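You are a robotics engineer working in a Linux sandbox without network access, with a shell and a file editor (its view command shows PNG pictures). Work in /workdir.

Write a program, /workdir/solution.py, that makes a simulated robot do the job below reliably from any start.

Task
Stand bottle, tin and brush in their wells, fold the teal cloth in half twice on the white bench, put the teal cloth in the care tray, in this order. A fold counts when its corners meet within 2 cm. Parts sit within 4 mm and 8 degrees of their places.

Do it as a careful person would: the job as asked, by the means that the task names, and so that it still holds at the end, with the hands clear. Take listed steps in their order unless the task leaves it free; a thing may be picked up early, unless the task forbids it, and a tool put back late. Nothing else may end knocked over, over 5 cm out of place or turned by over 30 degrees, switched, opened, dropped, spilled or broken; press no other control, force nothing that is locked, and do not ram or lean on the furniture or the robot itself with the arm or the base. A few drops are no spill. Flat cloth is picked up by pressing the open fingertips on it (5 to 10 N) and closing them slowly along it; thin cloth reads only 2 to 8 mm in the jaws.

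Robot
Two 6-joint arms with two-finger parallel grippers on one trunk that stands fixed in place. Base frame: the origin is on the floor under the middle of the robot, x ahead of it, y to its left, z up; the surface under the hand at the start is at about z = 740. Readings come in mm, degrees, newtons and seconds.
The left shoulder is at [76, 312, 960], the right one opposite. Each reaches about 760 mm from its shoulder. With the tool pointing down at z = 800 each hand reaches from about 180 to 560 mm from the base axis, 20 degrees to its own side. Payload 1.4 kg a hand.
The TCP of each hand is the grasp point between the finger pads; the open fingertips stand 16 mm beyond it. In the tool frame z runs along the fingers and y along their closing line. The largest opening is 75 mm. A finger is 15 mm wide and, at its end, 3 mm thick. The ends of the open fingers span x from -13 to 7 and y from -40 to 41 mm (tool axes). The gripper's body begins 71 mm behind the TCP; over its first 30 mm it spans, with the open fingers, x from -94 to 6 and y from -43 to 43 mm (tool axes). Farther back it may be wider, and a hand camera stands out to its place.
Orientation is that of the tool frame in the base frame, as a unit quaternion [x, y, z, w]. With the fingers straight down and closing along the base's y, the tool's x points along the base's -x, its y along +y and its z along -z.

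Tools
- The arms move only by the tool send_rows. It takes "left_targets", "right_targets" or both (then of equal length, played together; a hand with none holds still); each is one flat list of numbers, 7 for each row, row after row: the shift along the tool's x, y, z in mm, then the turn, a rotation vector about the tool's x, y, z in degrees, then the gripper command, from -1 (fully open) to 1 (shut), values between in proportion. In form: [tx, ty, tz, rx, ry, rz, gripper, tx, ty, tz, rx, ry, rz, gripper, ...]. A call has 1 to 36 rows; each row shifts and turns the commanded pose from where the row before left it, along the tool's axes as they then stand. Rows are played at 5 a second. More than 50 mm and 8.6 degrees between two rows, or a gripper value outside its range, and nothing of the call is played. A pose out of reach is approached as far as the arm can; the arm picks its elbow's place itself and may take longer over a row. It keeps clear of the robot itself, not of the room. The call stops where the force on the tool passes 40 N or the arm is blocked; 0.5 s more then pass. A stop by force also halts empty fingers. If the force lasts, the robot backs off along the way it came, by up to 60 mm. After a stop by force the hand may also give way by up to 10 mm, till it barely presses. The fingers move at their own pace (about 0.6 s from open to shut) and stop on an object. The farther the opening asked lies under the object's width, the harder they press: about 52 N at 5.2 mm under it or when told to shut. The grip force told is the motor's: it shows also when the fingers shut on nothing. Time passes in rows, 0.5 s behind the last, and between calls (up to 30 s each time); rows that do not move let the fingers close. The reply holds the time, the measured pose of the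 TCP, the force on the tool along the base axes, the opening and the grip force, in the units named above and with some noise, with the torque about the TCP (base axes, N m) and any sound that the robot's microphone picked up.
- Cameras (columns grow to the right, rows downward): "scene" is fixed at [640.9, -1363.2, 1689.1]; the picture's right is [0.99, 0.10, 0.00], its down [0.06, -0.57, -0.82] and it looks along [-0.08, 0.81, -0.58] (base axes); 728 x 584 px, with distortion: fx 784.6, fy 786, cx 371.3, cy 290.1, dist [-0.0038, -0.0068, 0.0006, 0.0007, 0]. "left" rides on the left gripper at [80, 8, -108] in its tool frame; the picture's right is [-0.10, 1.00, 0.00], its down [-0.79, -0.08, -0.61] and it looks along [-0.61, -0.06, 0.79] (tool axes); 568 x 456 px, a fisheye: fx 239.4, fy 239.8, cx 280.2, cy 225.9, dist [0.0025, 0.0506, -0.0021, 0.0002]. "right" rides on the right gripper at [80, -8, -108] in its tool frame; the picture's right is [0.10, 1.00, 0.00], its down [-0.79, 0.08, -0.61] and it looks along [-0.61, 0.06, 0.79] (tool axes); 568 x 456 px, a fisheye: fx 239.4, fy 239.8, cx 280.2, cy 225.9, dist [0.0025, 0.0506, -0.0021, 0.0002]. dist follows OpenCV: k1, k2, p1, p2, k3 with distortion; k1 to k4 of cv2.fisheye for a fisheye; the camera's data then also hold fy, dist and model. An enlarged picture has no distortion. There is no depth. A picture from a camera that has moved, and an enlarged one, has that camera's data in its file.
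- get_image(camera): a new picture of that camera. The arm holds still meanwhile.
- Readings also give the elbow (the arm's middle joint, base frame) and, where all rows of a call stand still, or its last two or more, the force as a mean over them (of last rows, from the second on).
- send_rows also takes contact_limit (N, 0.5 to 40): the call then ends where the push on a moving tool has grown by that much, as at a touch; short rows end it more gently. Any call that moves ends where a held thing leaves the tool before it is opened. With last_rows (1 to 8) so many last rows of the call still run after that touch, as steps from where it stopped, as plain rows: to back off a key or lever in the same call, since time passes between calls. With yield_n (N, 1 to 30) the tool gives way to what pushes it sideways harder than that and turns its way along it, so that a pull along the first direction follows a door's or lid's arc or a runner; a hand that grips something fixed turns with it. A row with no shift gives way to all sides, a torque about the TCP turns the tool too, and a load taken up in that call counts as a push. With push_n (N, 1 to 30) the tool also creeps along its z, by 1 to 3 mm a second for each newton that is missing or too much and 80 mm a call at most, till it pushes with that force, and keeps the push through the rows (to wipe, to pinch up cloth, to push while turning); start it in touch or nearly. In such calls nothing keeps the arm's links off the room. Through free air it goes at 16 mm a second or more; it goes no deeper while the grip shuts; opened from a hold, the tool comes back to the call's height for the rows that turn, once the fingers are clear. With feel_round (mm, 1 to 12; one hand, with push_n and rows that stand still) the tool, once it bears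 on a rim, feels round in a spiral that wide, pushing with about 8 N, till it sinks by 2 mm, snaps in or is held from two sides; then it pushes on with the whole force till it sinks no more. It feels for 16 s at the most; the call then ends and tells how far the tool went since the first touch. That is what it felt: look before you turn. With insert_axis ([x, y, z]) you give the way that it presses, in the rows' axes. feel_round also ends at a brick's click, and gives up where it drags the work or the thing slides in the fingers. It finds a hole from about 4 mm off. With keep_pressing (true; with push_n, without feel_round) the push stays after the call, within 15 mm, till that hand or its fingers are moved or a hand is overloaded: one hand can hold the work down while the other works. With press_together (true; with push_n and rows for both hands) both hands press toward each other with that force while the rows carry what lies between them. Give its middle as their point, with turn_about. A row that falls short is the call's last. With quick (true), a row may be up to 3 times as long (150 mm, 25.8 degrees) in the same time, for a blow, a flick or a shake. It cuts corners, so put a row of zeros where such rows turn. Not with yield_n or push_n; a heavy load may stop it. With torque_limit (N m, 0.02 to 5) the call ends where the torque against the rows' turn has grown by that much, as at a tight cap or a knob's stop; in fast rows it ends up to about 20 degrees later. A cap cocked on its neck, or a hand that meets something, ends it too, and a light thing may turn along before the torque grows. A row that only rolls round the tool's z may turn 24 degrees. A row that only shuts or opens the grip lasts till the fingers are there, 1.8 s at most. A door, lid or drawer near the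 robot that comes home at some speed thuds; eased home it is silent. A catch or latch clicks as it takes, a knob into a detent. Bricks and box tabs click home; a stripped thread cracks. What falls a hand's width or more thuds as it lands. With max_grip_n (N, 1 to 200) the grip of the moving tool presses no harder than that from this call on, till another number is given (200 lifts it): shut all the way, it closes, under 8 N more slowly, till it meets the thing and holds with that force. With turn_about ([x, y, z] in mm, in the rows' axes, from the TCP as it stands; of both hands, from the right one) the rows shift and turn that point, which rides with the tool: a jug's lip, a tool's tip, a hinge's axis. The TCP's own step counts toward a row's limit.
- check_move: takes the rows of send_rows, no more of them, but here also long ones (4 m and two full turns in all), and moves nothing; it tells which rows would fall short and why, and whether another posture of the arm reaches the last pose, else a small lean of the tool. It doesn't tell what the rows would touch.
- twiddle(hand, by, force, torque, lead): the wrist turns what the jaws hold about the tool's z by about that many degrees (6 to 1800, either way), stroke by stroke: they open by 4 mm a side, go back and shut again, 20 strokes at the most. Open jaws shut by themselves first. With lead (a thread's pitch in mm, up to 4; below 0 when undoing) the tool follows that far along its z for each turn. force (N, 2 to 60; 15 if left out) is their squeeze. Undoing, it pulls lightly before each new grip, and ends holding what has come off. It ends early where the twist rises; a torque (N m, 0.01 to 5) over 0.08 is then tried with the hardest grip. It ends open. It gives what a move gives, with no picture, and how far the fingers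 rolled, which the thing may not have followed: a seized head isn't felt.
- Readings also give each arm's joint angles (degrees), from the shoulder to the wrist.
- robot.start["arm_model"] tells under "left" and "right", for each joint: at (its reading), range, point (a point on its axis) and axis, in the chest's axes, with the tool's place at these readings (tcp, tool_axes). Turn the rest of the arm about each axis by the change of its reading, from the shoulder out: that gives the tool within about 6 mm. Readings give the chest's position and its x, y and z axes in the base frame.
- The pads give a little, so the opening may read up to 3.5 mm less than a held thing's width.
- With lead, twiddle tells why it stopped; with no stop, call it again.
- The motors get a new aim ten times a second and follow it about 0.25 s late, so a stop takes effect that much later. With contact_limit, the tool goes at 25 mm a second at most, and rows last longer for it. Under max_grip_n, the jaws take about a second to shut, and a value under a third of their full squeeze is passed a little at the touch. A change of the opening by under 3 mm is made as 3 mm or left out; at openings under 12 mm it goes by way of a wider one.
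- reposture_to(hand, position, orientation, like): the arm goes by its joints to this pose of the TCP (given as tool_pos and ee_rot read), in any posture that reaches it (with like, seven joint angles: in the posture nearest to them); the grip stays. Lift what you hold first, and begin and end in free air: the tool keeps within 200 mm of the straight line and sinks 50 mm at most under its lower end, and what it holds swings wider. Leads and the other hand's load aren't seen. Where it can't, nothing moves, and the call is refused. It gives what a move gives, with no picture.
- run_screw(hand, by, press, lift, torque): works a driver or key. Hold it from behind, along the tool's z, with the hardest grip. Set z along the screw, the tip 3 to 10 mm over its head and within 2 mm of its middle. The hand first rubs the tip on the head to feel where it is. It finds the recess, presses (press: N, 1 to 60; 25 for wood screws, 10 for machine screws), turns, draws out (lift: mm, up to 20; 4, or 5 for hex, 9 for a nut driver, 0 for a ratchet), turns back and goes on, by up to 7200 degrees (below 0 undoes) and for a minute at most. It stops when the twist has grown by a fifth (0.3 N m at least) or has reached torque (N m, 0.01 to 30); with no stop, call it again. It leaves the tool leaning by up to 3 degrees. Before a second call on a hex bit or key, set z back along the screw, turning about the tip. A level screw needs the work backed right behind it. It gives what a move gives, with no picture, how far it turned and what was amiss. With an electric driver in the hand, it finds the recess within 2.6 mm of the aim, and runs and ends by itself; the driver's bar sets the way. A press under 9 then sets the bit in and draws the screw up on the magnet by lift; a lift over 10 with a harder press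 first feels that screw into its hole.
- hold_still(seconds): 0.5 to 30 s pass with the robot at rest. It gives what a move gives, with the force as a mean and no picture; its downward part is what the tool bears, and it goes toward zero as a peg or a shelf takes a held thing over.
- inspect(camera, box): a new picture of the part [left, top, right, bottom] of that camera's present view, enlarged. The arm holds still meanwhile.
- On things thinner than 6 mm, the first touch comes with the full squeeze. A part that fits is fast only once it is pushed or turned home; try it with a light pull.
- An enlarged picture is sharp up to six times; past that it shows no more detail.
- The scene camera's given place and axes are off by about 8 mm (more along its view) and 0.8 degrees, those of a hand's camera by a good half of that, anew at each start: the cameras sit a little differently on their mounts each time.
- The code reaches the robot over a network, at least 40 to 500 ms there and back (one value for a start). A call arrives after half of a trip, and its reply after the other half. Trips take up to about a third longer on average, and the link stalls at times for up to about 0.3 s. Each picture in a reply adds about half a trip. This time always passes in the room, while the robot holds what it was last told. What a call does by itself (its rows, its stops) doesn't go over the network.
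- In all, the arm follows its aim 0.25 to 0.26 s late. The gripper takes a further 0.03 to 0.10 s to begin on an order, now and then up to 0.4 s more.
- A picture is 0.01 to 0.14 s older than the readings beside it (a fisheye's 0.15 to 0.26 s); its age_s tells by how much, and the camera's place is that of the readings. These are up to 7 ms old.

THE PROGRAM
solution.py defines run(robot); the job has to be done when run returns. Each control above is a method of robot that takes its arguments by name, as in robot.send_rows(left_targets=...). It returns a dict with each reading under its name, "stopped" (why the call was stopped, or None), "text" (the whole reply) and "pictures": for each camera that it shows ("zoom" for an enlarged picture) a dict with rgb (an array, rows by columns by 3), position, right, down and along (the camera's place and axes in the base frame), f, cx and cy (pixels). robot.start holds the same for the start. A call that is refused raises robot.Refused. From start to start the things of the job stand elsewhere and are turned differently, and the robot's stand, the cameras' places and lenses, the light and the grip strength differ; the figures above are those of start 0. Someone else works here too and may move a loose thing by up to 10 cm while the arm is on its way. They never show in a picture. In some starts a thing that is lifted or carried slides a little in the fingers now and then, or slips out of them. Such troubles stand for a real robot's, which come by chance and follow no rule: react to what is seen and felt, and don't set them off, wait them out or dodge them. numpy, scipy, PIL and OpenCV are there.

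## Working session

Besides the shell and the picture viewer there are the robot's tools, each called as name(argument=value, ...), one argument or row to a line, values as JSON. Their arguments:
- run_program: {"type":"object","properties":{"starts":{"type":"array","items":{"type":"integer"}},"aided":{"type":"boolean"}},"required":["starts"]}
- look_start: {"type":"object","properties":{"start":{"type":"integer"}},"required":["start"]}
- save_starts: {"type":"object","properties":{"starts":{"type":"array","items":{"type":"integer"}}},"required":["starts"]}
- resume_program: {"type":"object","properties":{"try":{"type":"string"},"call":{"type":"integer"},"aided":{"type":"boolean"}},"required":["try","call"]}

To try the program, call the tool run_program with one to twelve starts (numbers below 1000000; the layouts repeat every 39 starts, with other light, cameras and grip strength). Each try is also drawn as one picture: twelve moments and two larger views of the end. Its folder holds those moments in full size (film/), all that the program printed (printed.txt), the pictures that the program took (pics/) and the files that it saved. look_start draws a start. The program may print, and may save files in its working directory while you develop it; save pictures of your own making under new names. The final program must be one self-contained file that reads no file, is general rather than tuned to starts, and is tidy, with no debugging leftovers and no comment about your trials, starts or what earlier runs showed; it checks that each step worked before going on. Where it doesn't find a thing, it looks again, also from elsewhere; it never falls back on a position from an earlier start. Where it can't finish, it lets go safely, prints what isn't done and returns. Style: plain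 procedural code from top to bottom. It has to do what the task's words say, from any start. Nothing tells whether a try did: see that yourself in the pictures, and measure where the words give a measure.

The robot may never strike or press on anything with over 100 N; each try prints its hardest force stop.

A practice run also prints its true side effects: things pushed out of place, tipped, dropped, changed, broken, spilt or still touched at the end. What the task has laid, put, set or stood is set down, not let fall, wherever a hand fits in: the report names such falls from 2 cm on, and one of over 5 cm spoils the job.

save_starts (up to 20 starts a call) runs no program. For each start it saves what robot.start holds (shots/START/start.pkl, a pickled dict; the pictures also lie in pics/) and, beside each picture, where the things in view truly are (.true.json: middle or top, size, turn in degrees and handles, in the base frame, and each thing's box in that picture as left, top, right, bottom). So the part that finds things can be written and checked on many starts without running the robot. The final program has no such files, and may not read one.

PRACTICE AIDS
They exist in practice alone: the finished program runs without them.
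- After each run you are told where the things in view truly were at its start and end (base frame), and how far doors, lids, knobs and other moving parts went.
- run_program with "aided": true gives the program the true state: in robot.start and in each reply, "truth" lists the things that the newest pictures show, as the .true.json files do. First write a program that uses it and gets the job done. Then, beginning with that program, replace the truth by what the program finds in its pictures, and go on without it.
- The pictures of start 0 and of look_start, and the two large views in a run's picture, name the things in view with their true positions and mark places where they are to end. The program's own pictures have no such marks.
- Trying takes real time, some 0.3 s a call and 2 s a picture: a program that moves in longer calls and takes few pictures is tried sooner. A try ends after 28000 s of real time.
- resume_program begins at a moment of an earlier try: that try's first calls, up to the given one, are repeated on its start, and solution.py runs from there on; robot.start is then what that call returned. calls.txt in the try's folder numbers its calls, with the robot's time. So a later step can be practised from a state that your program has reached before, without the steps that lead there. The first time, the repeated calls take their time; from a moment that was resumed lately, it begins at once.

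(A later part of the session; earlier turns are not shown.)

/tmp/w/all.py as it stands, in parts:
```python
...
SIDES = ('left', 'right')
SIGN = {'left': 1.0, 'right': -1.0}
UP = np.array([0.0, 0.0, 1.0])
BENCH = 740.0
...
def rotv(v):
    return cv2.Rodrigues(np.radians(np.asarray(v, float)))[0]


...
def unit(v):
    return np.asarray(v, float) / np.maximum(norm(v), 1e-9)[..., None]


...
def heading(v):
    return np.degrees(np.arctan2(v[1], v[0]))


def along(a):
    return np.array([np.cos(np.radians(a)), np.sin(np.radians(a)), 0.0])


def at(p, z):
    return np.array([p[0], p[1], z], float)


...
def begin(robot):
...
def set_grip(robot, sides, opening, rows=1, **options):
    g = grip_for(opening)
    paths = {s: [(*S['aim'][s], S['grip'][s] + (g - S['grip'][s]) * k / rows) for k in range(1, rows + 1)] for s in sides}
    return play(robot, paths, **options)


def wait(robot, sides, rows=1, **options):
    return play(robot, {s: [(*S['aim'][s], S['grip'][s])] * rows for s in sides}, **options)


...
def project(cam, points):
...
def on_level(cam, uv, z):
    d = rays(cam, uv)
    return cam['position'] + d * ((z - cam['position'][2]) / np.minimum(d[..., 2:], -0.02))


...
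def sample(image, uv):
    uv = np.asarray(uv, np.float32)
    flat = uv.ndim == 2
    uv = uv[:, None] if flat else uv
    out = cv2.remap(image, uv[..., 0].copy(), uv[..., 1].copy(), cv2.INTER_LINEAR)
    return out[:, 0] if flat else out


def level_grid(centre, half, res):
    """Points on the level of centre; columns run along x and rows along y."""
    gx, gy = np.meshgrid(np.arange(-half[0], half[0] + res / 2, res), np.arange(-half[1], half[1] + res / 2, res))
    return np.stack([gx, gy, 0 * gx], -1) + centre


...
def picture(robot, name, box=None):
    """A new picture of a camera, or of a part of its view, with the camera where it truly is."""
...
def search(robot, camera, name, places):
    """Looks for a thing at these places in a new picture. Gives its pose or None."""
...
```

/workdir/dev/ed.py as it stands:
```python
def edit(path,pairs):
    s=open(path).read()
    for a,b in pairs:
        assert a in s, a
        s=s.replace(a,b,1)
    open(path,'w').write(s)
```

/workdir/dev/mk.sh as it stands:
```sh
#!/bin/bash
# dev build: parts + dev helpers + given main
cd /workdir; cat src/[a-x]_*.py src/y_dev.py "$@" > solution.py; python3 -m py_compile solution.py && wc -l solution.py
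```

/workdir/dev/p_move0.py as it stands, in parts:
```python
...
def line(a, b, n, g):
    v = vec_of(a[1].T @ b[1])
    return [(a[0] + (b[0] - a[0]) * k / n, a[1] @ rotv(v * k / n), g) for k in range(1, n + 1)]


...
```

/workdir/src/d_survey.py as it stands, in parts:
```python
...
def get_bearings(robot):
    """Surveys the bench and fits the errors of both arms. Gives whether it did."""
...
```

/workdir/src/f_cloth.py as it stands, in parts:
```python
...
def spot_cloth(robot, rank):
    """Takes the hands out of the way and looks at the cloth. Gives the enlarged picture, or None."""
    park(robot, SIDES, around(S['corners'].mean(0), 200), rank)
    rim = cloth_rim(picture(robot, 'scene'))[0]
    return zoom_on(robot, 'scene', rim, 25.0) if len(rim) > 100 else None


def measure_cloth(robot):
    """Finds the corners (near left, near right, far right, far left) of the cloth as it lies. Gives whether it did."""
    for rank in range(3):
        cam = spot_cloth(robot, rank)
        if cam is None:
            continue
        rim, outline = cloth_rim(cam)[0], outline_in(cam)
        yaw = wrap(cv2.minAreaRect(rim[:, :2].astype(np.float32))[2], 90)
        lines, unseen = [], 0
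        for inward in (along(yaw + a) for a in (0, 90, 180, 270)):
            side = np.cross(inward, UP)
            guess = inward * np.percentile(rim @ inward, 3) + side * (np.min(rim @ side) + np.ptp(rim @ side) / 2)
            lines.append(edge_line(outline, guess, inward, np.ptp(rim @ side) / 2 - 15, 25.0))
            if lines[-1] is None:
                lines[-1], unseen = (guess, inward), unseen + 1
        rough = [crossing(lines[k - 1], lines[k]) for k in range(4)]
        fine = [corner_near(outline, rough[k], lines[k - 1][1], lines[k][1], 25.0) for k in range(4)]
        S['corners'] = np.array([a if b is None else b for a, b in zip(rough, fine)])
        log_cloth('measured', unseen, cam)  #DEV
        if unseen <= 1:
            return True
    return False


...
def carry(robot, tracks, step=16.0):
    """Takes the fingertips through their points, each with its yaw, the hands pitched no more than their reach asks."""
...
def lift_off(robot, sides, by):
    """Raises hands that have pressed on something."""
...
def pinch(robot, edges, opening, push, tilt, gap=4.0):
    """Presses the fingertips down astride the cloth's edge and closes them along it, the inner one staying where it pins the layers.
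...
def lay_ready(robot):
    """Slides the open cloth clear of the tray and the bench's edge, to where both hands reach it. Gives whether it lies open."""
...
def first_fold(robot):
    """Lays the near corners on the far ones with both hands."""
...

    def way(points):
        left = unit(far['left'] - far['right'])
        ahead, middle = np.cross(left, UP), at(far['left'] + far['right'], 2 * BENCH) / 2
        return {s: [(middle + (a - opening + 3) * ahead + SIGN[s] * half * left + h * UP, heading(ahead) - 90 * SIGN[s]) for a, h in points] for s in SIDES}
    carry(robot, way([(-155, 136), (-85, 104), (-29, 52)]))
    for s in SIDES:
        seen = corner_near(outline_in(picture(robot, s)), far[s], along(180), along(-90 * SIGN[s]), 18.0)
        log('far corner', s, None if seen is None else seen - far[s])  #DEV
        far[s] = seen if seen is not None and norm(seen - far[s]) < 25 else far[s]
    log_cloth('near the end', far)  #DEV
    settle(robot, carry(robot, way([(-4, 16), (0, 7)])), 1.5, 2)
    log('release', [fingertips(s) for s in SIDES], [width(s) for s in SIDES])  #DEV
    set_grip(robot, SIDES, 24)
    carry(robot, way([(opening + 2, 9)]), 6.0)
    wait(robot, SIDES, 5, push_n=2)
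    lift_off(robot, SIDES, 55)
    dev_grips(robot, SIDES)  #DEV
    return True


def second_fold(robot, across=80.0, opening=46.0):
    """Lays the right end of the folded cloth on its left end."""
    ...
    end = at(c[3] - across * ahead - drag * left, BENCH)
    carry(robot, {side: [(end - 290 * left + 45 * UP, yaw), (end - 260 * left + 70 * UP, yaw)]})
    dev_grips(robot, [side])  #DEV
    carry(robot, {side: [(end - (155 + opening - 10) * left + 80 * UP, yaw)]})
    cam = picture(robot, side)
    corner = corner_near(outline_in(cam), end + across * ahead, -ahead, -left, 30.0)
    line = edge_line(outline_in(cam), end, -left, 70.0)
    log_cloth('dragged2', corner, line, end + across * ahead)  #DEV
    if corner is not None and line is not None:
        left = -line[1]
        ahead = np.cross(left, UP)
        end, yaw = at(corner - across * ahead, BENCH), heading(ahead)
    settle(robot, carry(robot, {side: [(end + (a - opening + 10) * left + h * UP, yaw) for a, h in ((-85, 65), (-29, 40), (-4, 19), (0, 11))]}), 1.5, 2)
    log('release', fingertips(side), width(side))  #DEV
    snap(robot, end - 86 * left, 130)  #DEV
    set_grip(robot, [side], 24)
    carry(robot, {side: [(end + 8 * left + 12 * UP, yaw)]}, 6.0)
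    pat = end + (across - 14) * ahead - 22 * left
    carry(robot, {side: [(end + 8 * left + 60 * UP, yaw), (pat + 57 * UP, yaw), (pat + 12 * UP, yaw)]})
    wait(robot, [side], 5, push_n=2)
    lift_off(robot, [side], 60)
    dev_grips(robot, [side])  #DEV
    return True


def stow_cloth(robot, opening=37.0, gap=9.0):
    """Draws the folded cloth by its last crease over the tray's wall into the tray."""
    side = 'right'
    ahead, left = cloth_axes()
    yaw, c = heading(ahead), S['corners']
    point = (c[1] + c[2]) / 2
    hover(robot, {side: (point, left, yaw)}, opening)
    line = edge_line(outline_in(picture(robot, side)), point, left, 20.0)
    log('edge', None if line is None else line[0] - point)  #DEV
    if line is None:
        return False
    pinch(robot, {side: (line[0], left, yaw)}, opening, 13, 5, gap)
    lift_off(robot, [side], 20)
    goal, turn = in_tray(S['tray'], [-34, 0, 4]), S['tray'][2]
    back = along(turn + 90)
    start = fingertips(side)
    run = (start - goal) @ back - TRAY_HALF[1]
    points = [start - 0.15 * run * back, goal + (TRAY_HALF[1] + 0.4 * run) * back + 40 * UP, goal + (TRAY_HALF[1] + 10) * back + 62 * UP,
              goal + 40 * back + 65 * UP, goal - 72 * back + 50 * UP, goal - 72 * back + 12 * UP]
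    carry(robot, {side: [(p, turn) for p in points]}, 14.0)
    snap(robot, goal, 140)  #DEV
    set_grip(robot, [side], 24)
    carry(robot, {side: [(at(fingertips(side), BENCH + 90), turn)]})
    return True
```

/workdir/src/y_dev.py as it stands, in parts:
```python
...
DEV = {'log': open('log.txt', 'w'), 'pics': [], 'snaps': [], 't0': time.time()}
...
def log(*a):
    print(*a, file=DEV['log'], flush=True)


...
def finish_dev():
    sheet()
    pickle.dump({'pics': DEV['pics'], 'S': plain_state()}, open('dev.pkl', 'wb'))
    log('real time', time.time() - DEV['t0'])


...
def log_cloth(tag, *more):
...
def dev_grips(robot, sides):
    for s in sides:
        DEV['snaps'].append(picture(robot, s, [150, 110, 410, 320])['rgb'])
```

```bash
cd /workdir && cat src/e_wells.py src/y_dev.py dev/m10.py dev/a23.py dev/cl.sh
```

```text
# ---------------------------------------------------------------- standing the things in their wells

# How far a thing may be from where it is thought to be: on a level top, anyhow, and in the fingers.
ON_LEVEL = np.array([6, 6, 1.5, 1.5, 1.5, 8])
ANYHOW = np.array([10, 10, 8, 10, 10, 10])
IN_HAND = np.array([5, 1, 5, 1.5, 8, 1.5])
WIDE = (12, 7, 4, 2, 1)


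def zoom_on(robot, camera, points, margin):
    return close_up(robot, camera, np.concatenate([points + margin * d for d in np.r_[np.eye(3), -np.eye(3)]]))


def refit(robot, camera, name, pose):
    """The pose of a thing that lies free near pose, fitted in an enlarged picture; None where it is not there."""
    cam = zoom_on(robot, camera, points_at(name, pose), 14.0)
    sunk = WELLS[name][2] if norm(pose[0] - well_of(name)[0]) < 10 else -1.0
    found, agree = fit_thing(cam, name, pose, ON_LEVEL, reaches=WIDE[1:], sunk=sunk)
    if agree < 0.75:
        other, better = fit_thing(cam, name, pose, ANYHOW, reaches=WIDE, sunk=sunk)
        if better > max(agree + 0.15, 0.7):
            found, agree = other, better
    log_fit('free', name, found, [agree])  #DEV
    return found if agree > 0.55 else None


def search(robot, camera, name, places):
    """Looks for a thing at these places in a new picture. Gives its pose or None."""
    cam = picture(robot, camera)
    for toppled in (False, True) if name == 'bottle' else (False,):
        left = places
        for _ in range(3):
            guess, score = spot_thing(cam, name, left, toppled)
            log('spot', name, camera, toppled, None if guess is None else guess[0], score)  #DEV
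            if score < 0.55:
                break
            found = refit(robot, camera, name, guess)
            if found:
                return found
            left = left[norm(left - at(middle_of(name, guess), BENCH)) > 30]
    return None


def find_thing(robot, name):
    """Looks for a thing all over the bench, with the scene camera and then from the hands. Gives whether it found it."""
    views = [('scene', None)] + [(s, leaned(s, (at(arm_base(s) + r * along(a * SIGN[s]), BENCH + 205), tool(a * SIGN[s] + turn))))
                                 for s in SIDES for r, a, turn in ((260, 0, 0), (400, 10, 0), (400, -25, 40), (300, -50, 0))]
    for camera, pose in views:
        park(robot, [s for s in SIDES if s != camera])
        if pose:
            travel(robot, {camera: pose})
            wait(robot, [camera])
        found = search(robot, camera, name, bench_points((480, 720), 3.0))
        if found:
            S['things'][name] = found
            return True
    S['things'].pop(name, None)
    return False


def look_again(robot, side, name):
    """Looks from a hand for a thing at or round its last place. Gives whether it found it."""
    pose = S['things'][name]
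    picture(robot, side)
    found = refit(robot, side, name, pose) or search(robot, side, name, level_grid(at(pose[0], BENCH), (140, 140), 2.5).reshape(-1, 3))
    S['things'][name] = found or pose
    return found is not None


def shift_with(grip, name, old, new):
    """The hand's pose after a thing has turned out to lie at new instead of old."""
    axes = long_axis(name, old), long_axis(name, new)
    turn = rotv([0, 0, 0 if axes[0] is None or axes[1] is None else wrap(heading(axes[1]) - heading(axes[0]), 180)])
    return middle_of(name, new) + turn @ (grip[0] - middle_of(name, old)), turn @ grip[1]


def holds(side):
    return width(side) > 8 and squeeze(side) > 15


def seen_in_hand(robot, side, name, held):
    """The pose of a held thing in the hand, which it may have slid or turned in."""
    hand = where(side)
    pose, pads = onto(hand, held), hand[0] + 8 * hand[1][:, 2]
    cam = zoom_on(robot, side, points_at(name, pose), 8.0)
    fits = [fit_thing(cam, name, pose, IN_HAND, hand[1], pads)]
    if fits[0][1] < 0.7:
        drops = range(0, 70, 10) if name == 'bottle' else (0, 8)
        cam = zoom_on(robot, side, np.r_[points_at(name, pose), points_at(name, raised(pose, -drops[-1]))], 18.0)
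        guesses = [shifted(raised(pose, -drop), np.array([0, 0, 0, 0, turn, 0.0]), hand[1], pads) for drop in drops for turn in (0, -14, 14)]
        fits += [fit_thing(cam, name, guess, 2 * IN_HAND, hand[1], pads, WIDE) for guess in guesses]
    pose, agree = max(fits, key=lambda f: f[1])
    log_fit('held', name, pose, [fits[0][1], agree], within(held, within(hand, pose)))  #DEV
    return within(hand, pose) if agree > 0.5 else held


def back_off(robot, side, name):
    take_up([side], 0.5)
    move(robot, {side: leaned(side, backed(where(side), BACK_OFF[name]), 0.0, 12)}, step=12)


def pick(robot, side, name, grip):
    """Takes hold of a thing, looking at it on the way there. Gives its pose in the hand, or None."""
    planned, aim = S['things'][name], grip
    set_grip(robot, [side], 75)
    for stage in ('over', 'before', 'at'):
        before = backed(aim, BACK_OFF[name])
        if stage == 'at':
            found = not any(correct(robot, {side: backed(aim, by)}, step=12.0) for by in (14.0, 1.0))
            found = found and refit(robot, side, name, S['things'][name])
            S['things'][name] = found or S['things'][name]
        else:
            go_to(robot, {side: over(side, before) if stage == 'over' else before})
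            wait(robot, [side])
            found = look_again(robot, side, name) or stage == 'over'
        last, aim = aim, shift_with(grip, name, planned, S['things'][name])
        if not found or row_count(last, aim, 12.0, 8.0) > 1 or upright(planned) != upright(S['things'][name]):
            return back_off(robot, side, name) if stage == 'at' else None
    settle(robot, {side: aim}, 1.3, 2)
    held = within(where(side), found)
    set_grip(robot, [side], 0)
    if not holds(side):
        wait(robot, [side], 2)
    if not holds(side) or abs(width(side) - THICKNESS[name]) > 7:
        set_grip(robot, [side], 75, 2)
        return back_off(robot, side, name)
    return held[0] - [0, middle_of(name, held)[1], 0], held[1]


def sag_of(side):
    return max((S['aim'][side][0] - reading(side)[0])[2], 0.0)


def hoist(robot, side, name, held):
    """Lifts a held thing just clear of the bench, or of the tray where that is under it. Gives the hand's pose there."""
    points = points_at(name, onto(where(side), held))
    at_tray = outside(points, standing(at(S['tray'], BENCH), S['tray'][2]), (*TRAY_HALF, 12, 0, 999)).min() < 12
    pose = raised(where(side), max(BENCH + (36 if at_tray else 19) - points[:, 2].min(), 0.0))
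    for _ in range(3):
        if where(side)[0][2] < pose[0][2] - 4 and holds(side):
            move(robot, {side: leaned(side, raised(pose, sag_of(side)), 1.0, 24)}, step=8)
    return pose


def bring(robot, side, name, held, goal, lift):
    """Carries a held thing to lift over goal. Gives its pose in the hand, or None where it is lost, and whether it got there."""
    for _ in range(4):
        start = hoist(robot, side, name, held)
        if not holds(side):
            break
        held = seen_in_hand(robot, side, name, held)
        if points_at(name, onto(where(side), held))[:, 2].min() < BENCH + 9:
            continue
        value, _, pose = best_place(side, name, goal, held, lift)
        if value < -8 and goal[1] is not None:
            break
        end = raised(pose, lift)
        if not move(robot, {side: carry_way(side, name, held, start, end, sag_of(side))}, step=22):
            correct(robot, {side: leaned(side, end, 3.0, 10)})
        if not holds(side):
            break
        picture(robot, side)
        held = seen_in_hand(robot, side, name, held)
        if norm(onto(where(side), held)[0] - goal[0] - lift * UP) < 16:
            return held, True
    if not holds(side):
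        S['things'][name] = standing(at(onto(where(side), held)[0], BENCH), heading(onto(where(side), held)[1][:, 0]))
    return held if holds(side) else None, False


def lower(robot, side, pose, heights):
    """Lets a loaded hand down onto pose by steps, righting it on the way. Gives how far over pose it came to rest."""
    for height in heights:
        correct(robot, {side: raised(pose, height)}, step=6.0)
    nudge(robot, {side: -(where(side)[0][2] - pose[0][2] + 3) * UP}, step=3.5)
    return where(side)[0][2] - pose[0][2]


def release(robot, side, name):
    """Lets what the thing stands on bear the load, opens and draws back."""
    here, there = S['aim'][side], raised(reading(side), -1.5)
    rows = straight(here, there, 1 + int(row_count(here, there, 5.0, 2.0)))
    play(robot, {side: [(*pose, S['grip'][side]) for pose in rows]})
    set_grip(robot, [side], THICKNESS[name] + 14, 2)
    back_off(robot, side, name)


def set_down(robot, side, name, held, goal):
    """Stands a held thing at a free place, or straight under the hand where it can't get there. Gives whether it stands."""
    held, there = bring(robot, side, name, held, goal, 19)
    if held:
        pose = best_place(side, name, goal, held, 19)[2]
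        if not there:
            pose = raised(where(side), BENCH - points_at(name, onto(where(side), held))[:, 2].min())
        lower(robot, side, pose, (10, 4))
        foot, axes = onto(where(side), held)
        S['things'][name] = standing(at(foot, CLOTH_LEVEL), heading(axes[:, 0]))
        release(robot, side, name)
    return held is not None


def offset_from(cam, place, pose):
    """How far pose lies beside place, once it is slid along the line of sight to the level of place."""
    line = pose[0] - cam['position']
    return pose[0] - place[0] - line * (pose[0][2] - place[0][2]) / line[2]


def seen_well(robot, side, name, held, guess, span):
    """The pose of the well under a held thing with the picture that shows it; None where it is not there."""
    cam = zoom_on(robot, side, np.r_[around(guess, 36, 20), points_at(name, (guess, well_of(name)[1]))[::3]], 9.0)
    well, agree = fit_well(cam, name, covers(cam, name, onto(where(side), held)), guess, span)
    log_fit('well', name, well, [agree], within(well_of(name), well))  #DEV
    return (standing(well[0], heading(well[1][:, 0])) if agree > 0.6 else None), cam


def nearest_place(side, name, goal, held, lift):
    return min(places_for(side, name, goal, held), key=lambda option: row_count(where(side), raised(option[1], lift), 10.0, 1.0))


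def centre_brush(robot, side, held, well):
    """Slides the brush, whose bristles have play in their well, to the middle of it."""
    for _ in range(3):
        held = seen_in_hand(robot, side, 'brush', held)
        seen, cam = seen_well(robot, side, 'brush', held, well[0], 3.0)
        if not seen or not holds(side):
            break
        off = offset_from(cam, nearest_place(side, 'brush', seen, held, 0)[0], onto(where(side), held))
        log('centre', off)  #DEV
        if not 1.3 < norm(off) < 9:
            break
        settle(robot, {side: (where(side)[0] - off + 0.5 * UP, where(side)[1])}, 0.7, 3)


def seat(robot, name, held):
    """Stands the thing in the right hand in its well, else on the cloth. Gives whether it has set it down."""
    side, depth = 'right', WELLS[name][2] - 4
    for attempt in range(4):
        held, there = bring(robot, side, name, held, well_of(name), 34)
        well = seen_well(robot, side, name, held, well_of(name)[0], 9.0)[0] if there else None
        if not well:
            break
        pose = nearest_place(side, name, well, held, 34)[1]
        pose = pose[0] + min(attempt, 1) * 1.5 * along(120 * attempt), pose[1]
        short = lower(robot, side, pose, (26, depth + 5, depth + 1.5))
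        if 3 < short < depth - 4:
            nudge(robot, {side: -8 * UP}, step=2.0)
        log('short', short, where(side)[0] - pose[0])  #DEV
        if holds(side) and short < depth - 4:
            if name == 'brush':
                centre_brush(robot, side, held, well)
            release(robot, side, name)
            S['things'][name] = well
            if look_again(robot, side, name):
                off = offset_from(S[side + '_view'], well, S['things'][name])
                log('seated?', off, S['things'][name][0][2] - well[0][2], vec_of(within(well, S['things'][name])[1]))  #DEV
                if norm(off) < 7 and S['things'][name][1][2, 2] > np.cos(np.radians(6)):
                    S['things'][name] = well_of(name)
                    S['seated'].append(name)
            return True
    return held is not None and set_down(robot, side, name, held, handover_spots()[0])


def stand_in_well(robot, name):
    """Takes a thing to its well, by way of the cloth where the right hand can't do it alone. Gives whether it is there."""
    known = handed = False
    for _ in range(12):
        if not known and not find_thing(robot, name):
            break
        side = 'right'
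        value, grip, goal = best_grip(side, name, [well_of(name)], 34)
        if value < (-8 if handed else 2):
            options = [(*best_grip(s, name, handover_spots(), 19), s) for s in SIDES]
            value, grip, goal, side = max(options, key=lambda option: option[0])
        log('PLAN', name, side, value, S['things'][name][0], goal[0])  #DEV
        if value < -12:
            break
        park(robot, [s for s in SIDES if s != side])
        planned = S['things'][name]
        held = pick(robot, side, name, grip)
        if not held:
            known, handed = norm(S['things'][name][0] - planned[0]) > 5, False
            continue
        known = handed = seat(robot, name, held) if goal[1] is not None else set_down(robot, side, name, held, goal)
        if name in S['seated']:
            return True
        if not known:
            set_grip(robot, [side], 75)
            go_to(robot, {side: over(side, where(side))})
            known = look_again(robot, side, name)
        if goal[1] is not None:
            find_tray(robot)
    return False


# ---- dev helpers
import time, pickle
DEV = {'log': open('log.txt', 'w'), 'pics': [], 'snaps': [], 't0': time.time()}
np.set_printoptions(suppress=True, precision=1, linewidth=200)


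def log(*a):
    print(*a, file=DEV['log'], flush=True)


def say(*a):
    print(*a); log(*a)


def note(reply):
    if 'left_tool_pos' in reply:
        S['last'] = reply
    if 'truth' in reply:
        DEV['truth'] = reply['truth']
    DEV['calls'] = DEV.get('calls', -1) + 1
    return reply


def log_play(paths, options):
    r = S['last']
    for s in paths:
        p, R = reading(s)
        log(f"  #{DEV['calls']} t{r['t']} {s[0]} n{len(paths[s])} p{where(s)[0]} d{p - S['aim'][s][0]} dR{vec_of(R @ S['aim'][s][1].T)} F{force(s)} w{width(s)} g{r[s + '_grasp_force']}", options or '', r['stopped'] or '')
    extra = [l for l in r['text'].split('\n') if not l.startswith(('left_', 'right_', 'chest', 't:', 'right joints', 'left joints', 'stopped'))]
    extra = [l for l in extra if not l.startswith('stops so far')]
    if extra: log('     TEXT', extra)


def log_picture(name, cam):
    DEV['pics'].append((DEV['calls'], name, {k: v for k, v in cam.items() if k != 'rgb'}, {t['name'] + ('_top' if 'top' in t else ''): t for t in DEV.get('truth', [])}))
    log(f"  #{DEV['calls']} picture {name}", 'zoom' if 'model' not in cam else '')


def log_learn(cam, righted, seen):
    side = cam['side']
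    if seen:
        log('  learn', side, 'before', seen[0] - cam['position'], vec_of(seen[1].T @ axes_of(cam)), 'after', seen[0] - righted['position'], vec_of(seen[1].T @ axes_of(righted)), 'tips', len(S['tips'][side]), S['errors'][side])
    else:
        log('  learn', side, 'nothing')


def truth(name, key='centre'):
    for t in DEV.get('truth', []):
        if name in t['name'] and key in t:
            return t


def snap(robot, centre, half):
    DEV['snaps'].append(close_up(robot, 'scene', around(np.array(centre, float), half))['rgb'])


def hand_snap(robot, side):
    DEV['snaps'].append(picture(robot, side)['rgb'])


def tip_snap(robot, side):
    DEV['snaps'].append(picture(robot, side, [184, 130, 384, 290])['rgb'])


def sheet(cols=5, w=340, name='sheet.png'):
    ims = []
    for i in DEV['snaps']:
        k = min(w / i.shape[1], w * .8 / i.shape[0]); im = np.zeros((int(w * .8), w, 3), np.uint8)
        j = cv2.resize(i[:, :, ::-1], (int(i.shape[1] * k), int(i.shape[0] * k)), interpolation=cv2.INTER_AREA)
        im[:j.shape[0], :j.shape[1]] = j[:im.shape[0], :im.shape[1]]; cv2.putText(im, str(len(ims)), (4, 18), 0, .6, (0, 0, 255), 2); ims.append(im)
    while len(ims) % cols: ims.append(ims[0] * 0)
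    if ims: cv2.imwrite(name, np.vstack([np.hstack(ims[i:i + cols]) for i in range(0, len(ims), cols)]))


def true_corners(tag='', out=None):
    t = truth('cloth')
    if not t: return None
    c = np.array(t['own_corners'])
    (out or log)(tag, 'CLOTH', c.astype(int).tolist(), 'top', t['top_z'], 'open', t['lies_open'], 'd03 %.0f d12 %.0f d01 %.0f d23 %.0f d02 %.0f d13 %.0f' % tuple(norm(c[i] - c[j]) for i, j in ((0, 3), (1, 2), (0, 1), (2, 3), (0, 2), (1, 3))))
    return c


def plain_state():
    return {k: v for k, v in S.items() if k != 'last'}


def finish_dev():
    sheet()
    pickle.dump({'pics': DEV['pics'], 'S': plain_state()}, open('dev.pkl', 'wb'))
    log('real time', time.time() - DEV['t0'])


NAMES = {'bottle': 'polish bottle', 'tin': 'wax tin', 'brush': 'upholstery brush'}


def log_fit(kind, name, pose, agree, change=None):
    t = truth(NAMES[name]) if kind != 'well' else None
    mid = pose[0] + pose[1][:, 2] * BLOCKS[name][-1][4] / 2
    DEV['pics'][-1][2]['tag'] = (kind, name, pose)
    log('  FIT', kind, name, np.round(agree, 2).tolist(), 'foot', pose[0], 'tilt', np.degrees(pose[1][:2, 2]), '' if change is None else f'change {change[0]} {vec_of(change[1])}',
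        '' if not t else f"true {t['centre']} tilt {t['tilt']} err {mid - t['centre']}")


def log_cloth(tag, *more):
    t = truth('cloth')
    cams = [m for m in more if isinstance(m, dict) and 'rgb' in m]
    more = [m for m in more if not (isinstance(m, dict) and 'rgb' in m)]
    if cams: DEV['snaps'].append(cams[0]['rgb'])
    if tag == 'measured': more += [S['corners'][:, :2].astype(int).tolist(), side_lengths(S['corners'])]
    log(tag, *more)
    if t:
        c = np.array(t['own_corners'], float)
        if 'T' not in DEV:
            m = S['corners'][:, :2]; a = c[:, :2] - c[:, :2].mean(0); b = m - m.mean(0)
            ang = np.degrees(np.arctan2(np.sum(a[:, 0] * b[:, 1] - a[:, 1] * b[:, 0]), np.sum(a * b)))
            DEV['T'] = (rotv([0, 0, ang]), at(c.mean(0), 0), at(m.mean(0), 0))
        R, a, b = DEV['T']; c = (c - a) @ R.T + b
        log('   TRUE', np.round(c).astype(int).tolist(), 'top', t['top_z'], 'open', t['lies_open'], 'd03 %.0f d12 %.0f d01 %.0f d23 %.0f d02 %.0f d13 %.0f' % tuple(norm(c[i] - c[j]) for i, j in ((0, 3), (1, 2), (0, 1), (2, 3), (0, 2), (1, 3))))


def dev_grips(robot, sides):
    for s in sides:
        DEV['snaps'].append(picture(robot, s, [150, 110, 410, 320])['rgb'])


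def run(robot):
    try:
        begin(robot)
        assert get_bearings(robot)
        for name in WELLS:
            find_thing(robot, name)
        for name in WELLS:
            say(name, stand_in_well(robot, name), S['last']['t'])
        park(robot, SIDES)
        find_tray(robot)
        snap(robot, at(S['tray'], BENCH), 170)
    finally:
        finish_dev()
import sys,glob,re,ast,numpy as np
for d in sorted(glob.glob(f'/workdir/runs/{sys.argv[1]}_start*'),key=lambda d:(int(d.split('start')[1])%39,int(d.split('start')[1]))):
    L=open(d+'/log.txt').read().replace('np.float64','').split('\n')
    out=[d.split('_')[-1]]
    for i,l in enumerate(L):
        if l.startswith('PINCH'): out.append('P'+re.sub(r'[\[\] ]','',l[5:].split(')] [')[0])+')')
        if l.startswith('PAR'): out.append('\n     '+l)
        if l.startswith(('measured','end')) and i+1<len(L) and 'TRUE' in L[i+1]:
            c=np.array(ast.literal_eval(L[i+1].split('TRUE')[1].split('top')[0].strip()))
            D=np.linalg.norm(c[:,None]-c[None],axis=2)
            if D[0,3]>200: continue
            if D[0,1]>200: out.append(f"F1 c0-c3{(c[0]-c[3]).tolist()} c1-c2{(c[1]-c[2]).tolist()}".replace(', ',','))
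            else: out.append(f"{'END' if l.startswith('end') else 'F2'} {(c[:3,:2]-c[3,:2]).tolist()} max {D.max():.0f}".replace(', ',','))
        if 'stopped' in l or 'TEXT' in l: out.append('!'+l.split('stopped')[-1][:60] if 'stopped' in l else '!'+l[12:90])
    print(' '.join(out))
#!/bin/bash
# short cloth log of a run folder
grep -vE "^  #[0-9]+ (t[0-9.]+ [lr] n[0-9]+ p.*[0-9}] +$|picture)|FIT|^spot|learn|^pressed" $1/log.txt | sed -n '/^measured/,$p' | sed 's/np.float64//g; s/array//g; s/  */ /g' | cut -c1-${2:-200}
```

```bash
cd /workdir && python3 dev/a23.py 024; ls runs | grep 024; dev/cl.sh runs/024_start9 220
```

```text
start9 P(3.1,6.4,2.1),(3.1,7.8,2.2) F1 c0-c3[5,-3,10] c1-c2[-5,6,11] 
     PAR 86 P(4.6,53.9,4.5) F2 [[7,-1],[14,12],[18,3]] max 20 P(2.6,53.3,2.5) END [[7,-1],[6,11],[13,-4]] max 18
start48 P(2.7,10.1,1.9),(2.9,7.1,2.0) F1 c0-c3[8,-5,9] c1-c2[-9,2,13] 
     PAR 78 P(4.3,53.7,4.2) F2 [[10,-4],[17,9],[20,1]] max 22 P(3.8,12.4,2.7) END [[9,0],[15,14],[29,-17]] max 35
start87 P(2.7,13.7,2.0),(3.0,12.2,2.2) F1 c0-c3[10,-3,10] c1-c2[-3,5,11] 
     PAR 70 P(6.3,23.0,4.9) F2 [[13,-1],[22,14],[23,4]] max 26 P(3.6,17.2,2.7) END [[12,1],[18,18],[29,-15]] max 36
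start22 !right hand out of reach, approached as far as the arm can: row 3 (row 3: joint 
     PAR 86
start61 P(2.1,60.1,2.2),(2.1,60.2,2.2) F1 c0-c3[8,-3,9] c1-c2[-5,4,11] 
     PAR 78 P(4.6,60.1,4.8) F2 [[10,-1],[10,16],[11,5]] max 19 P(4.2,22.4,3.2) END [[10,-1],[3,11],[11,-4]] max 19
start100 P(2.6,12.1,1.9),(2.2,60.0,2.3) F1 c0-c3[6,-4,7] c1-c2[-8,5,11] 
     PAR 70 P(4.4,60.1,4.6) F2 [[8,-2],[9,13],[16,5]] max 20 P(4.4,15.1,3.2) END [[7,-1],[5,13],[14,-1]] max 19
start31 P(3.2,8.2,2.2),(2.9,9.1,2.0) F1 c0-c3[12,-5,12] c1-c2[-6,6,15] 
     PAR 86 P(6.5,24.5,5.1) F2 [[15,-3],[34,5],[34,-7]] max 36 P(2.9,12.5,2.1) END [[15,1],[33,5],[39,-8]] max 40
start70 P(3.2,7.6,2.2),(3.0,6.7,2.1) F1 c0-c3[4,0,5] c1-c2[-4,4,10] 
     PAR 78 P(4.6,54.3,4.5) F2 [[6,0],[12,15],[14,6]] max 19 P(3.2,12.2,2.3) END [[7,-1],[1,14],[16,-10]] max 30
start109 P(2.9,7.8,2.0),(2.9,11.5,2.1) F1 c0-c3[9,-4,11] c1-c2[-5,4,11] 
     PAR 70 P(4.8,54.0,4.7) F2 [[12,-2],[21,12],[22,7]] max 24 P(5.5,10.4,3.9) END [[13,1],[14,10],[36,-7]] max 37
start35 P(3.3,6.8,2.3),(3.0,6.1,2.1) F1 c0-c3[7,-3,13] c1-c2[-2,6,12] 
     PAR 86 P(4.5,53.1,4.4) F2 [[13,-2],[26,10],[27,1]] max 28 F2 [[13,-2],[26,10],[27,1]] max 28 F2 [[13,-2],[26,10],[27,1]] max 28 END [[13,-2],[26,10],[27,1]] max 28
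start74 P(2.7,8.0,1.9),(2.7,10.3,1.9) F1 c0-c3[9,-4,13] c1-c2[-4,5,12] 
     PAR 78 P(6.2,21.2,4.7) F2 [[13,-3],[24,9],[25,-1]] max 26 F2 [[13,-3],[24,9],[25,-1]] max 26 F2 [[13,-3],[24,9],[25,-1]] max 26 END [[13,-3],[24,9],[25,-1]] max 26
start113
024_start100
024_start109
024_start113
024_start22
024_start31
024_start35
024_start48
024_start61
024_start70
024_start74
024_start87
024_start9
measured 0 [[306, 316], [303, -28], [645, -37], [648, 307]] [344.6 342.1 344.6 342.2]
 TRUE [[306, 316, 741], [304, -27, 741], [645, -37, 741], [648, 307, 741]] top 742.0 open 1.0 d03 342 d12 341 d01 343 d23 344 d02 489 d13 479
work 253.39083404965675 [470. 148.9 740. ] shift [0. 9.5 0. ]
corner left [-0.7 -0.3 0. ]
corner right [-1.2 1.3 0. ]
PINCH [(3.1, 6.4, 2.1), (3.1, 7.8, 2.2)] [(36.7), (33.2)]
dragged {'left': ([472.9, 316.9, 741.5]), 'right': ([473.3, -28.2, 741.5])}
 TRUE [[222, 320, 859], [223, -17, 859], [472, -27, 741], [472, 317, 741]] top 876.0 open 0.82 d03 276 d12 276 d01 337 d23 344 d02 444 d13 433
far corner left [-5.8 0.5 0. ]
far corner right [0.7 0.2 0. ]
near the end {'left': ([467.1, 317.4, 741.5]), 'right': ([474. , -28. , 741.5])}
 TRUE [[406, 314, 793], [404, -22, 796], [475, -27, 741], [467, 316, 741]] top 812.0 open 0.53 d03 80 d12 90 d01 336 d23 343 d02 352 d13 348
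release [([429.8, 306.9, 746.1]), ([436.1, -19.4, 745.6])] [2.2, 2.7]
measured 0 [[297, 319], [305, -33], [475, -27], [465, 322]] [353. 170.1 349.9 167.2]
 TRUE [[468, 314, 751], [470, -21, 752], [475, -27, 741], [463, 317, 741]] top 760.0 open 0.53 d03 12 d12 13 d01 335 d23 344 d02 341 d13 338
PAR 86
edge [ 0.1 -2.1 0. ]
PINCH [(4.6, 53.9, 4.5)] [(27.3)]
dragged2 [491.7 211.1 741.5] (([382.4, 199.3, 741.5]), ([ 0., -1., -0.])) [468.8 185. 740. ]
 TRUE [[481, 202, 750], [454, -36, 825], [447, -37, 796], [477, 205, 741]] top 841.0 open 0.37 d03 10 d12 30 d01 251 d23 250 d02 246 d13 256
release [405.7 172.2 751. ] 4.4
measured 1 [[314, 221], [315, 52], [490, 48], [492, 222]] [169.3 174.2 173.1 177.8]
 TRUE [[483, 203, 741], [490, 216, 741], [494, 207, 750], [476, 204, 741]] top 767.0 open 0.29 d03 7 d12 14 d01 14 d23 20 d02 15 d13 18
edge [-0. -6.5 0. ]
PINCH [(2.6, 53.3, 2.5)] [(35.5)]
end
 TRUE [[471, -113, 746], [470, -101, 748], [477, -116, 754], [464, -112, 745]] top 777.0 open 0.27 d03 7 d12 18 d01 12 d23 16 d02 10 d13 13
real time 534.8886322975159
```

View /workdir/runs/024_start9/sheet.png

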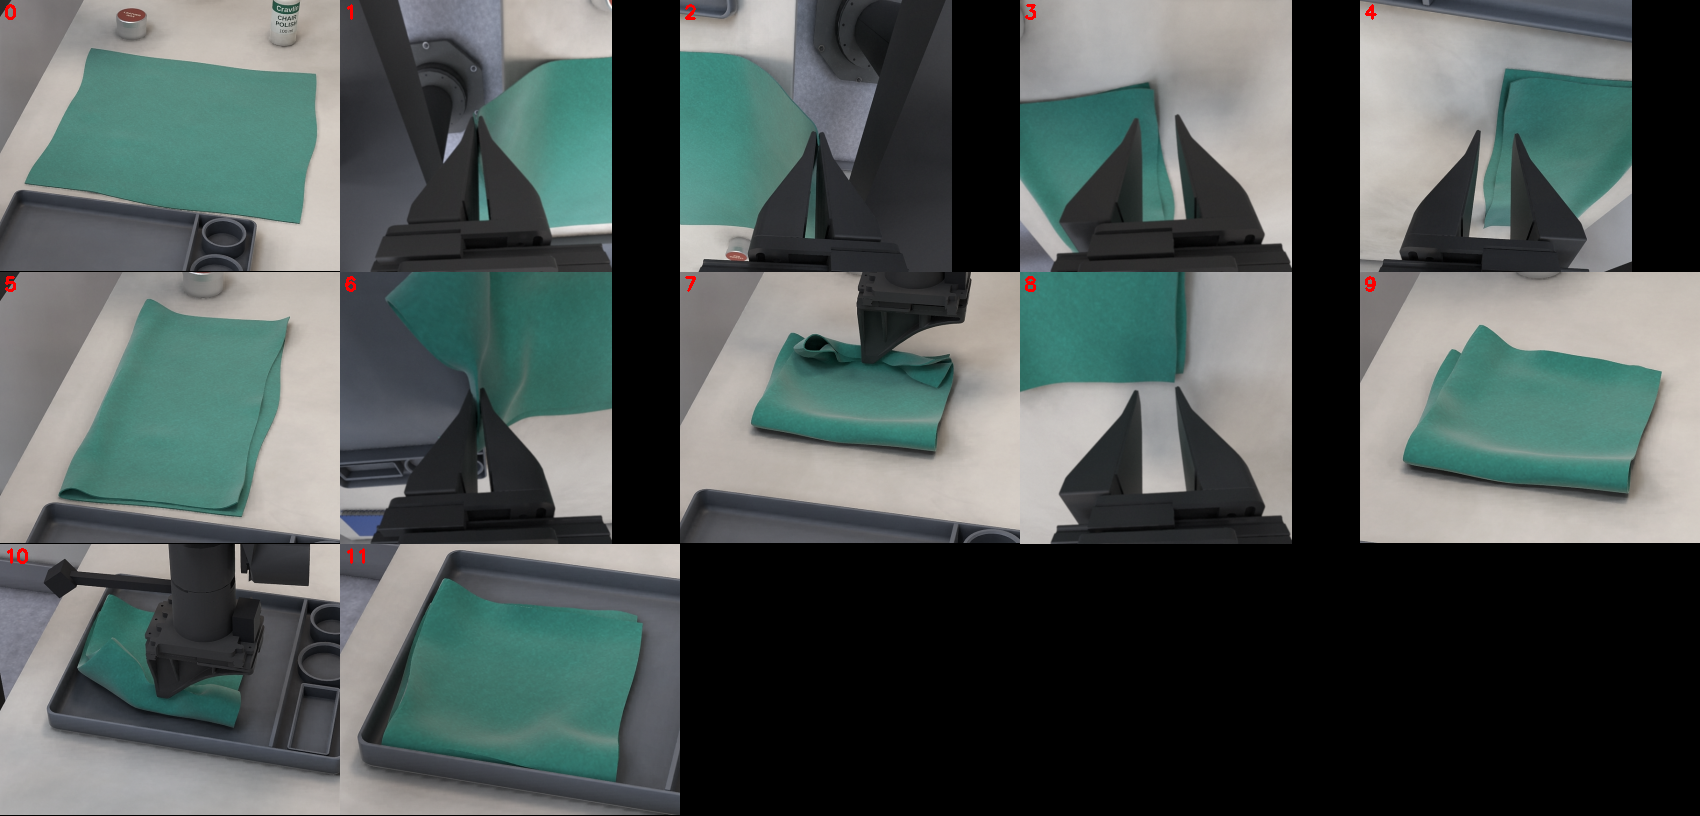

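```bash
cd /workdir && dev/cl.sh runs/024_start35 200 | sed -n '/^PAR/,$p' | head -14; cat dev/lib.py; cat dev/ed.py
```

```text
PAR 86
edge [-0.4 -4.5 0. ]
PINCH [(4.5, 53.1, 4.4)] [(29.9)]
dragged2 [518.7 237.6 741.5] (([409.4, 232.8, 741.5]), ([-0.1, -1. , -0. ])) [493.6 206. 740. ]
 TRUE [[505, 227, 749], [454, -19, 818], [450, -18, 797], [495, 229, 741]] top 846.0 open 0.36 d03 13 d12 21 d01 260 d23 257 d02 255 d13 263
release [430.3 208.8 752. ] 4.5
measured 2 [[364, 293], [323, 101], [495, 71], [523, 246]] [196. 174.4 177.4 166. ]
 TRUE [[510, 234, 742], [523, 246, 741], [524, 237, 746], [497, 236, 741]] top 763.0 open 0.29 d03 13 d12 10 d01 18 d23 27 d02 15 d13 28
measured 2 [[364, 293], [323, 101], [495, 71], [523, 246]] [195.9 174.3 177.4 166. ]
 TRUE [[510, 234, 742], [523, 246, 741], [524, 237, 746], [497, 236, 741]] top 763.0 open 0.29 d03 13 d12 10 d01 18 d23 27 d02 15 d13 28
measured 2 [[364, 293], [323, 101], [495, 71], [523, 246]] [196. 174.4 177.3 166. ]
 TRUE [[510, 234, 742], [523, 246, 741], [524, 237, 746], [497, 236, 741]] top 763.0 open 0.29 d03 13 d12 10 d01 18 d23 27 d02 15 d13 28
end
 TRUE [[510, 234, 742], [523, 246, 741], [524, 237, 746], [497, 236, 741]] top 763.0 open 0.29 d03 13 d12 10 d01 18 d23 27 d02 15 d13 28
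import glob,os,json
_cwd=os.getcwd(); os.makedirs('/tmp/w',exist_ok=True); _src=''.join(open(f).read() for f in sorted(glob.glob('/workdir/src/[a-y]_*.py'))); os.chdir('/tmp/w'); open('/tmp/w/all.py','w').write(_src); exec(compile(_src,'/tmp/w/all.py','exec')); os.chdir(_cwd)
np.set_printoptions(suppress=True,precision=1,linewidth=200)
def load_run(d):
    D=pickle.load(open(d+'/dev.pkl','rb')); files=sorted(f for f in glob.glob(d+'/pics/*.png') if not os.path.basename(f).startswith('000'))
    out=[]
    for (n,name,cam,tr),f in zip(D['pics'],files):
        cam=dict(cam); cam['rgb']=cv2.imread(f)[:,:,::-1].copy(); cam['n']=n; cam['name']=name; cam['truth']=tr; cam['file']=f
        if 'model' not in cam and name!='scene' and 'white' not in cam: cam['white']=white_of([c for c in out if c['name']==name and 'model' in c][-1])
        out.append(cam)
    return out,D['S']
def show(ims,cols=3,w=500,name='/workdir/dev/last.png'):
    DEV['snaps']=ims; sheet(cols,w,name)
def dots(im,uv,col=(255,0,0),r=1.0):
    for u,v in np.asarray(uv).reshape(-1,2):
        if abs(u)<1e4 and abs(v)<1e4: cv2.circle(im,(int(u*16),int(v*16)),int(r*16),col,-1,16,4)
    return im
def edit(path,pairs):
    s=open(path).read()
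    for a,b in pairs:
        assert a in s, a
        s=s.replace(a,b,1)
    open(path,'w').write(s)
```

View /workdir/runs/024_start35/sheet.png

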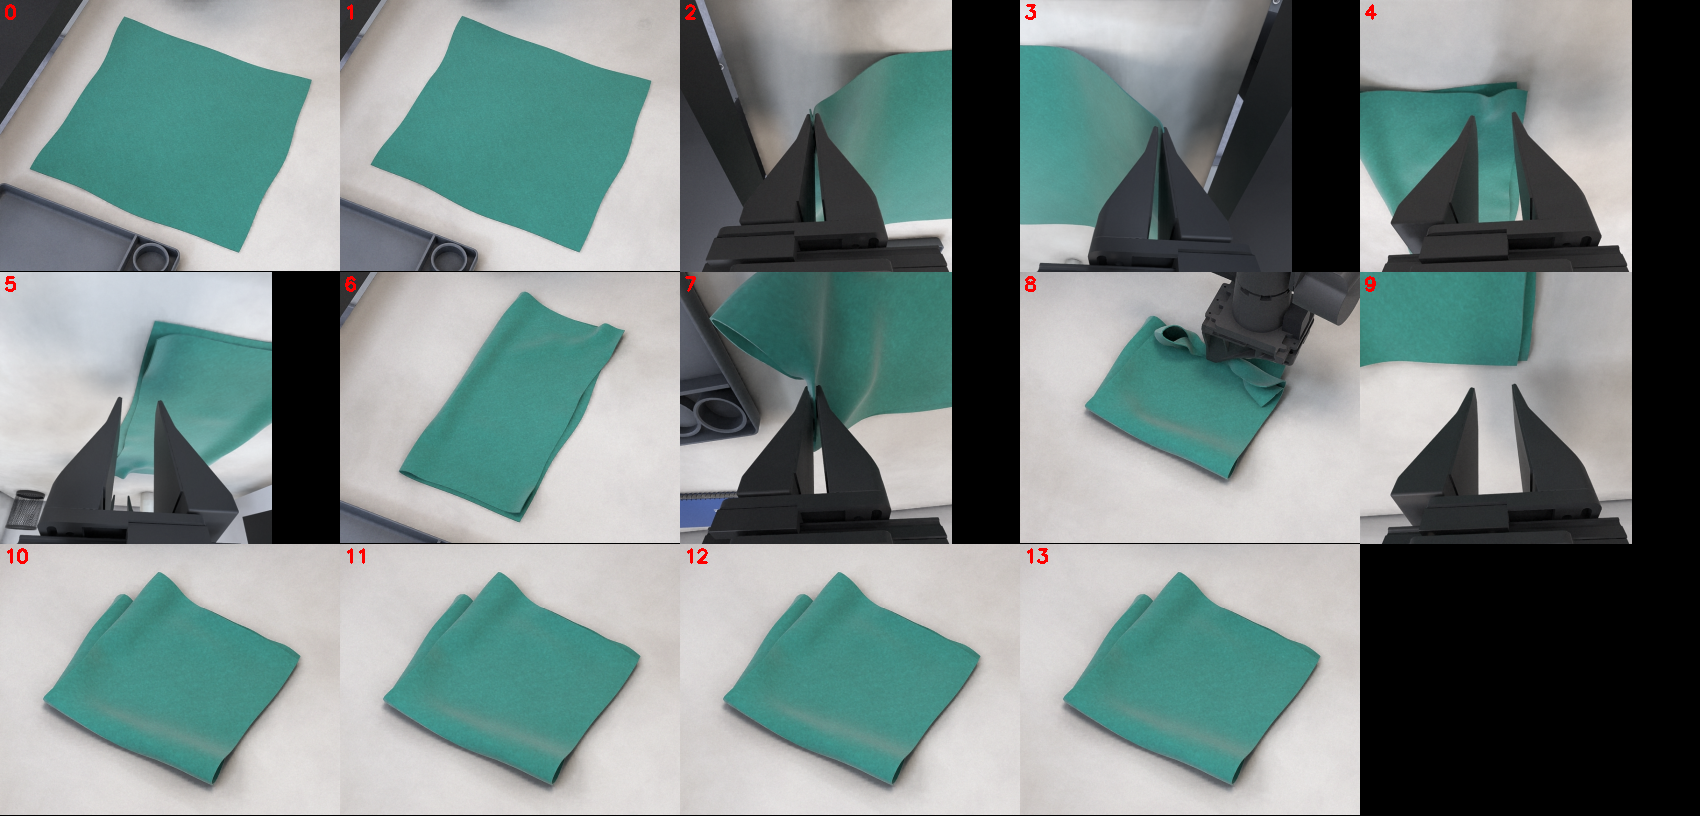

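```bash
cd /workdir && cat > /tmp/e1.py <<'EOF'
import sys; sys.path.insert(0,'/workdir/dev')
from ed import edit
edit('src/f_cloth.py',[
("""        if unseen <= 1:
            return True
    return False
""","""        if unseen <= 1 or np.ptp(rim, axis=0).max() < 280:
            return True
    return False
"""),
("""    def way(points):
        left = unit(far['left'] - far['right'])
        ahead, middle = np.cross(left, UP), at(far['left'] + far['right'], 2 * BENCH) / 2
        return {s: [(middle + (a - opening + 3) * ahead + SIGN[s] * half * left + h * UP, heading(ahead) - 90 * SIGN[s]) for a, h in points] for s in SIDES}
""","""    def way(points):
        left = unit(far['left'] - far['right'])
        ahead, middle = np.cross(left, UP), at(far['left'] + far['right'], 2 * BENCH) / 2
        return {s: [(middle + (a - opening + 3 - 4 * SIGN[s]) * ahead + SIGN[s] * half * left + h * UP, heading(ahead) - 90 * SIGN[s]) for a, h in points] for s in SIDES}
"""),
("""    carry(robot, way([(opening + 2, 9)]), 6.0)
    wait(robot, SIDES, 5, push_n=2)
    lift_off(robot, SIDES, 55)
""","""    carry(robot, way([(opening + 2, 9), (opening + 2, 55)]), 6.0)
"""),
("""    if corner is not None and line is not None:
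        left = -line[1]
""","""    if corner is not None and line is not None:
        corner = on_level(cam, project(cam, corner), BENCH + 9)
        left = -line[1]
"""),
("""    carry(robot, {side: [(end + 8 * left + 12 * UP, yaw)]}, 6.0)
    pat = end + (across - 14) * ahead - 22 * left
    carry(robot, {side: [(end + 8 * left + 60 * UP, yaw), (pat + 57 * UP, yaw), (pat + 12 * UP, yaw)]})
    wait(robot, [side], 5, push_n=2)
    lift_off(robot, [side], 60)
    dev_grips(robot, [side])  #DEV
""","""    carry(robot, {side: [(end + 8 * left + 12 * UP, yaw), (end + 8 * left + 60 * UP, yaw)]}, 6.0)
    dev_top(robot, side, end - 60 * left, yaw)  #DEV
"""),
("def stow_cloth(robot, opening=37.0, gap=9.0):","def stow_cloth(robot, opening=37.0, gap=9.0, push=13, tilt=5):"),
("pinch(robot, {side: (line[0], left, yaw)}, opening, 13, 5, gap)","pinch(robot, {side: (line[0], left, yaw)}, opening, push, tilt, gap)"),
])
open('src/y_dev.py','a').write('''

def dev_top(robot, side, middle, yaw):
    set_grip(robot, [side], 75)
    carry(robot, {side: [(at(middle, BENCH + 110) - 10 * along(yaw), yaw)]})
    wait(robot, [side])
    cam = picture(robot, side)
    grid = level_grid(np.zeros(3), (130, 130), 0.8)[::-1, ::-1].transpose(1, 0, 2) @ rotv([0, 0, yaw]).T + at(middle, BENCH + 8) - 26 * along(yaw + 90)
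    im = sample(cam['rgb'], project(cam, grid)).copy()
    im[::25, ::25] = 255, 0, 0
    DEV['snaps'].append(im)
''')
EOF
python3 /tmp/e1.py && cat > dev/m14.py <<'EOF'


def run(robot):
    import os, re
    n = int(re.search(r'start(\d+)', os.getcwd()).group(1)); k = n // 39
    try:
        begin(robot)
        assert get_bearings(robot)
        log_cloth('surveyed')
        ok = lay_ready(robot) and first_fold(robot) and measure_cloth(robot)
        par = [(37, 9, 13, 8.5), (46, 9, 13, 6.5), (30, 7, 13, 11), (46, 9, 13, 4)][(k + [9, 22, 31, 35].index(n % 39)) % 4]
        log('PAR', par)
        ok = ok and second_fold(robot) and measure_cloth(robot) and stow_cloth(robot, *par)
        cam = spot_cloth(robot, 0); log_cloth('end', cam)
    finally:
        finish_dev()
EOF
dev/mk.sh dev/m14.py
```

```text
2118 solution.py
```

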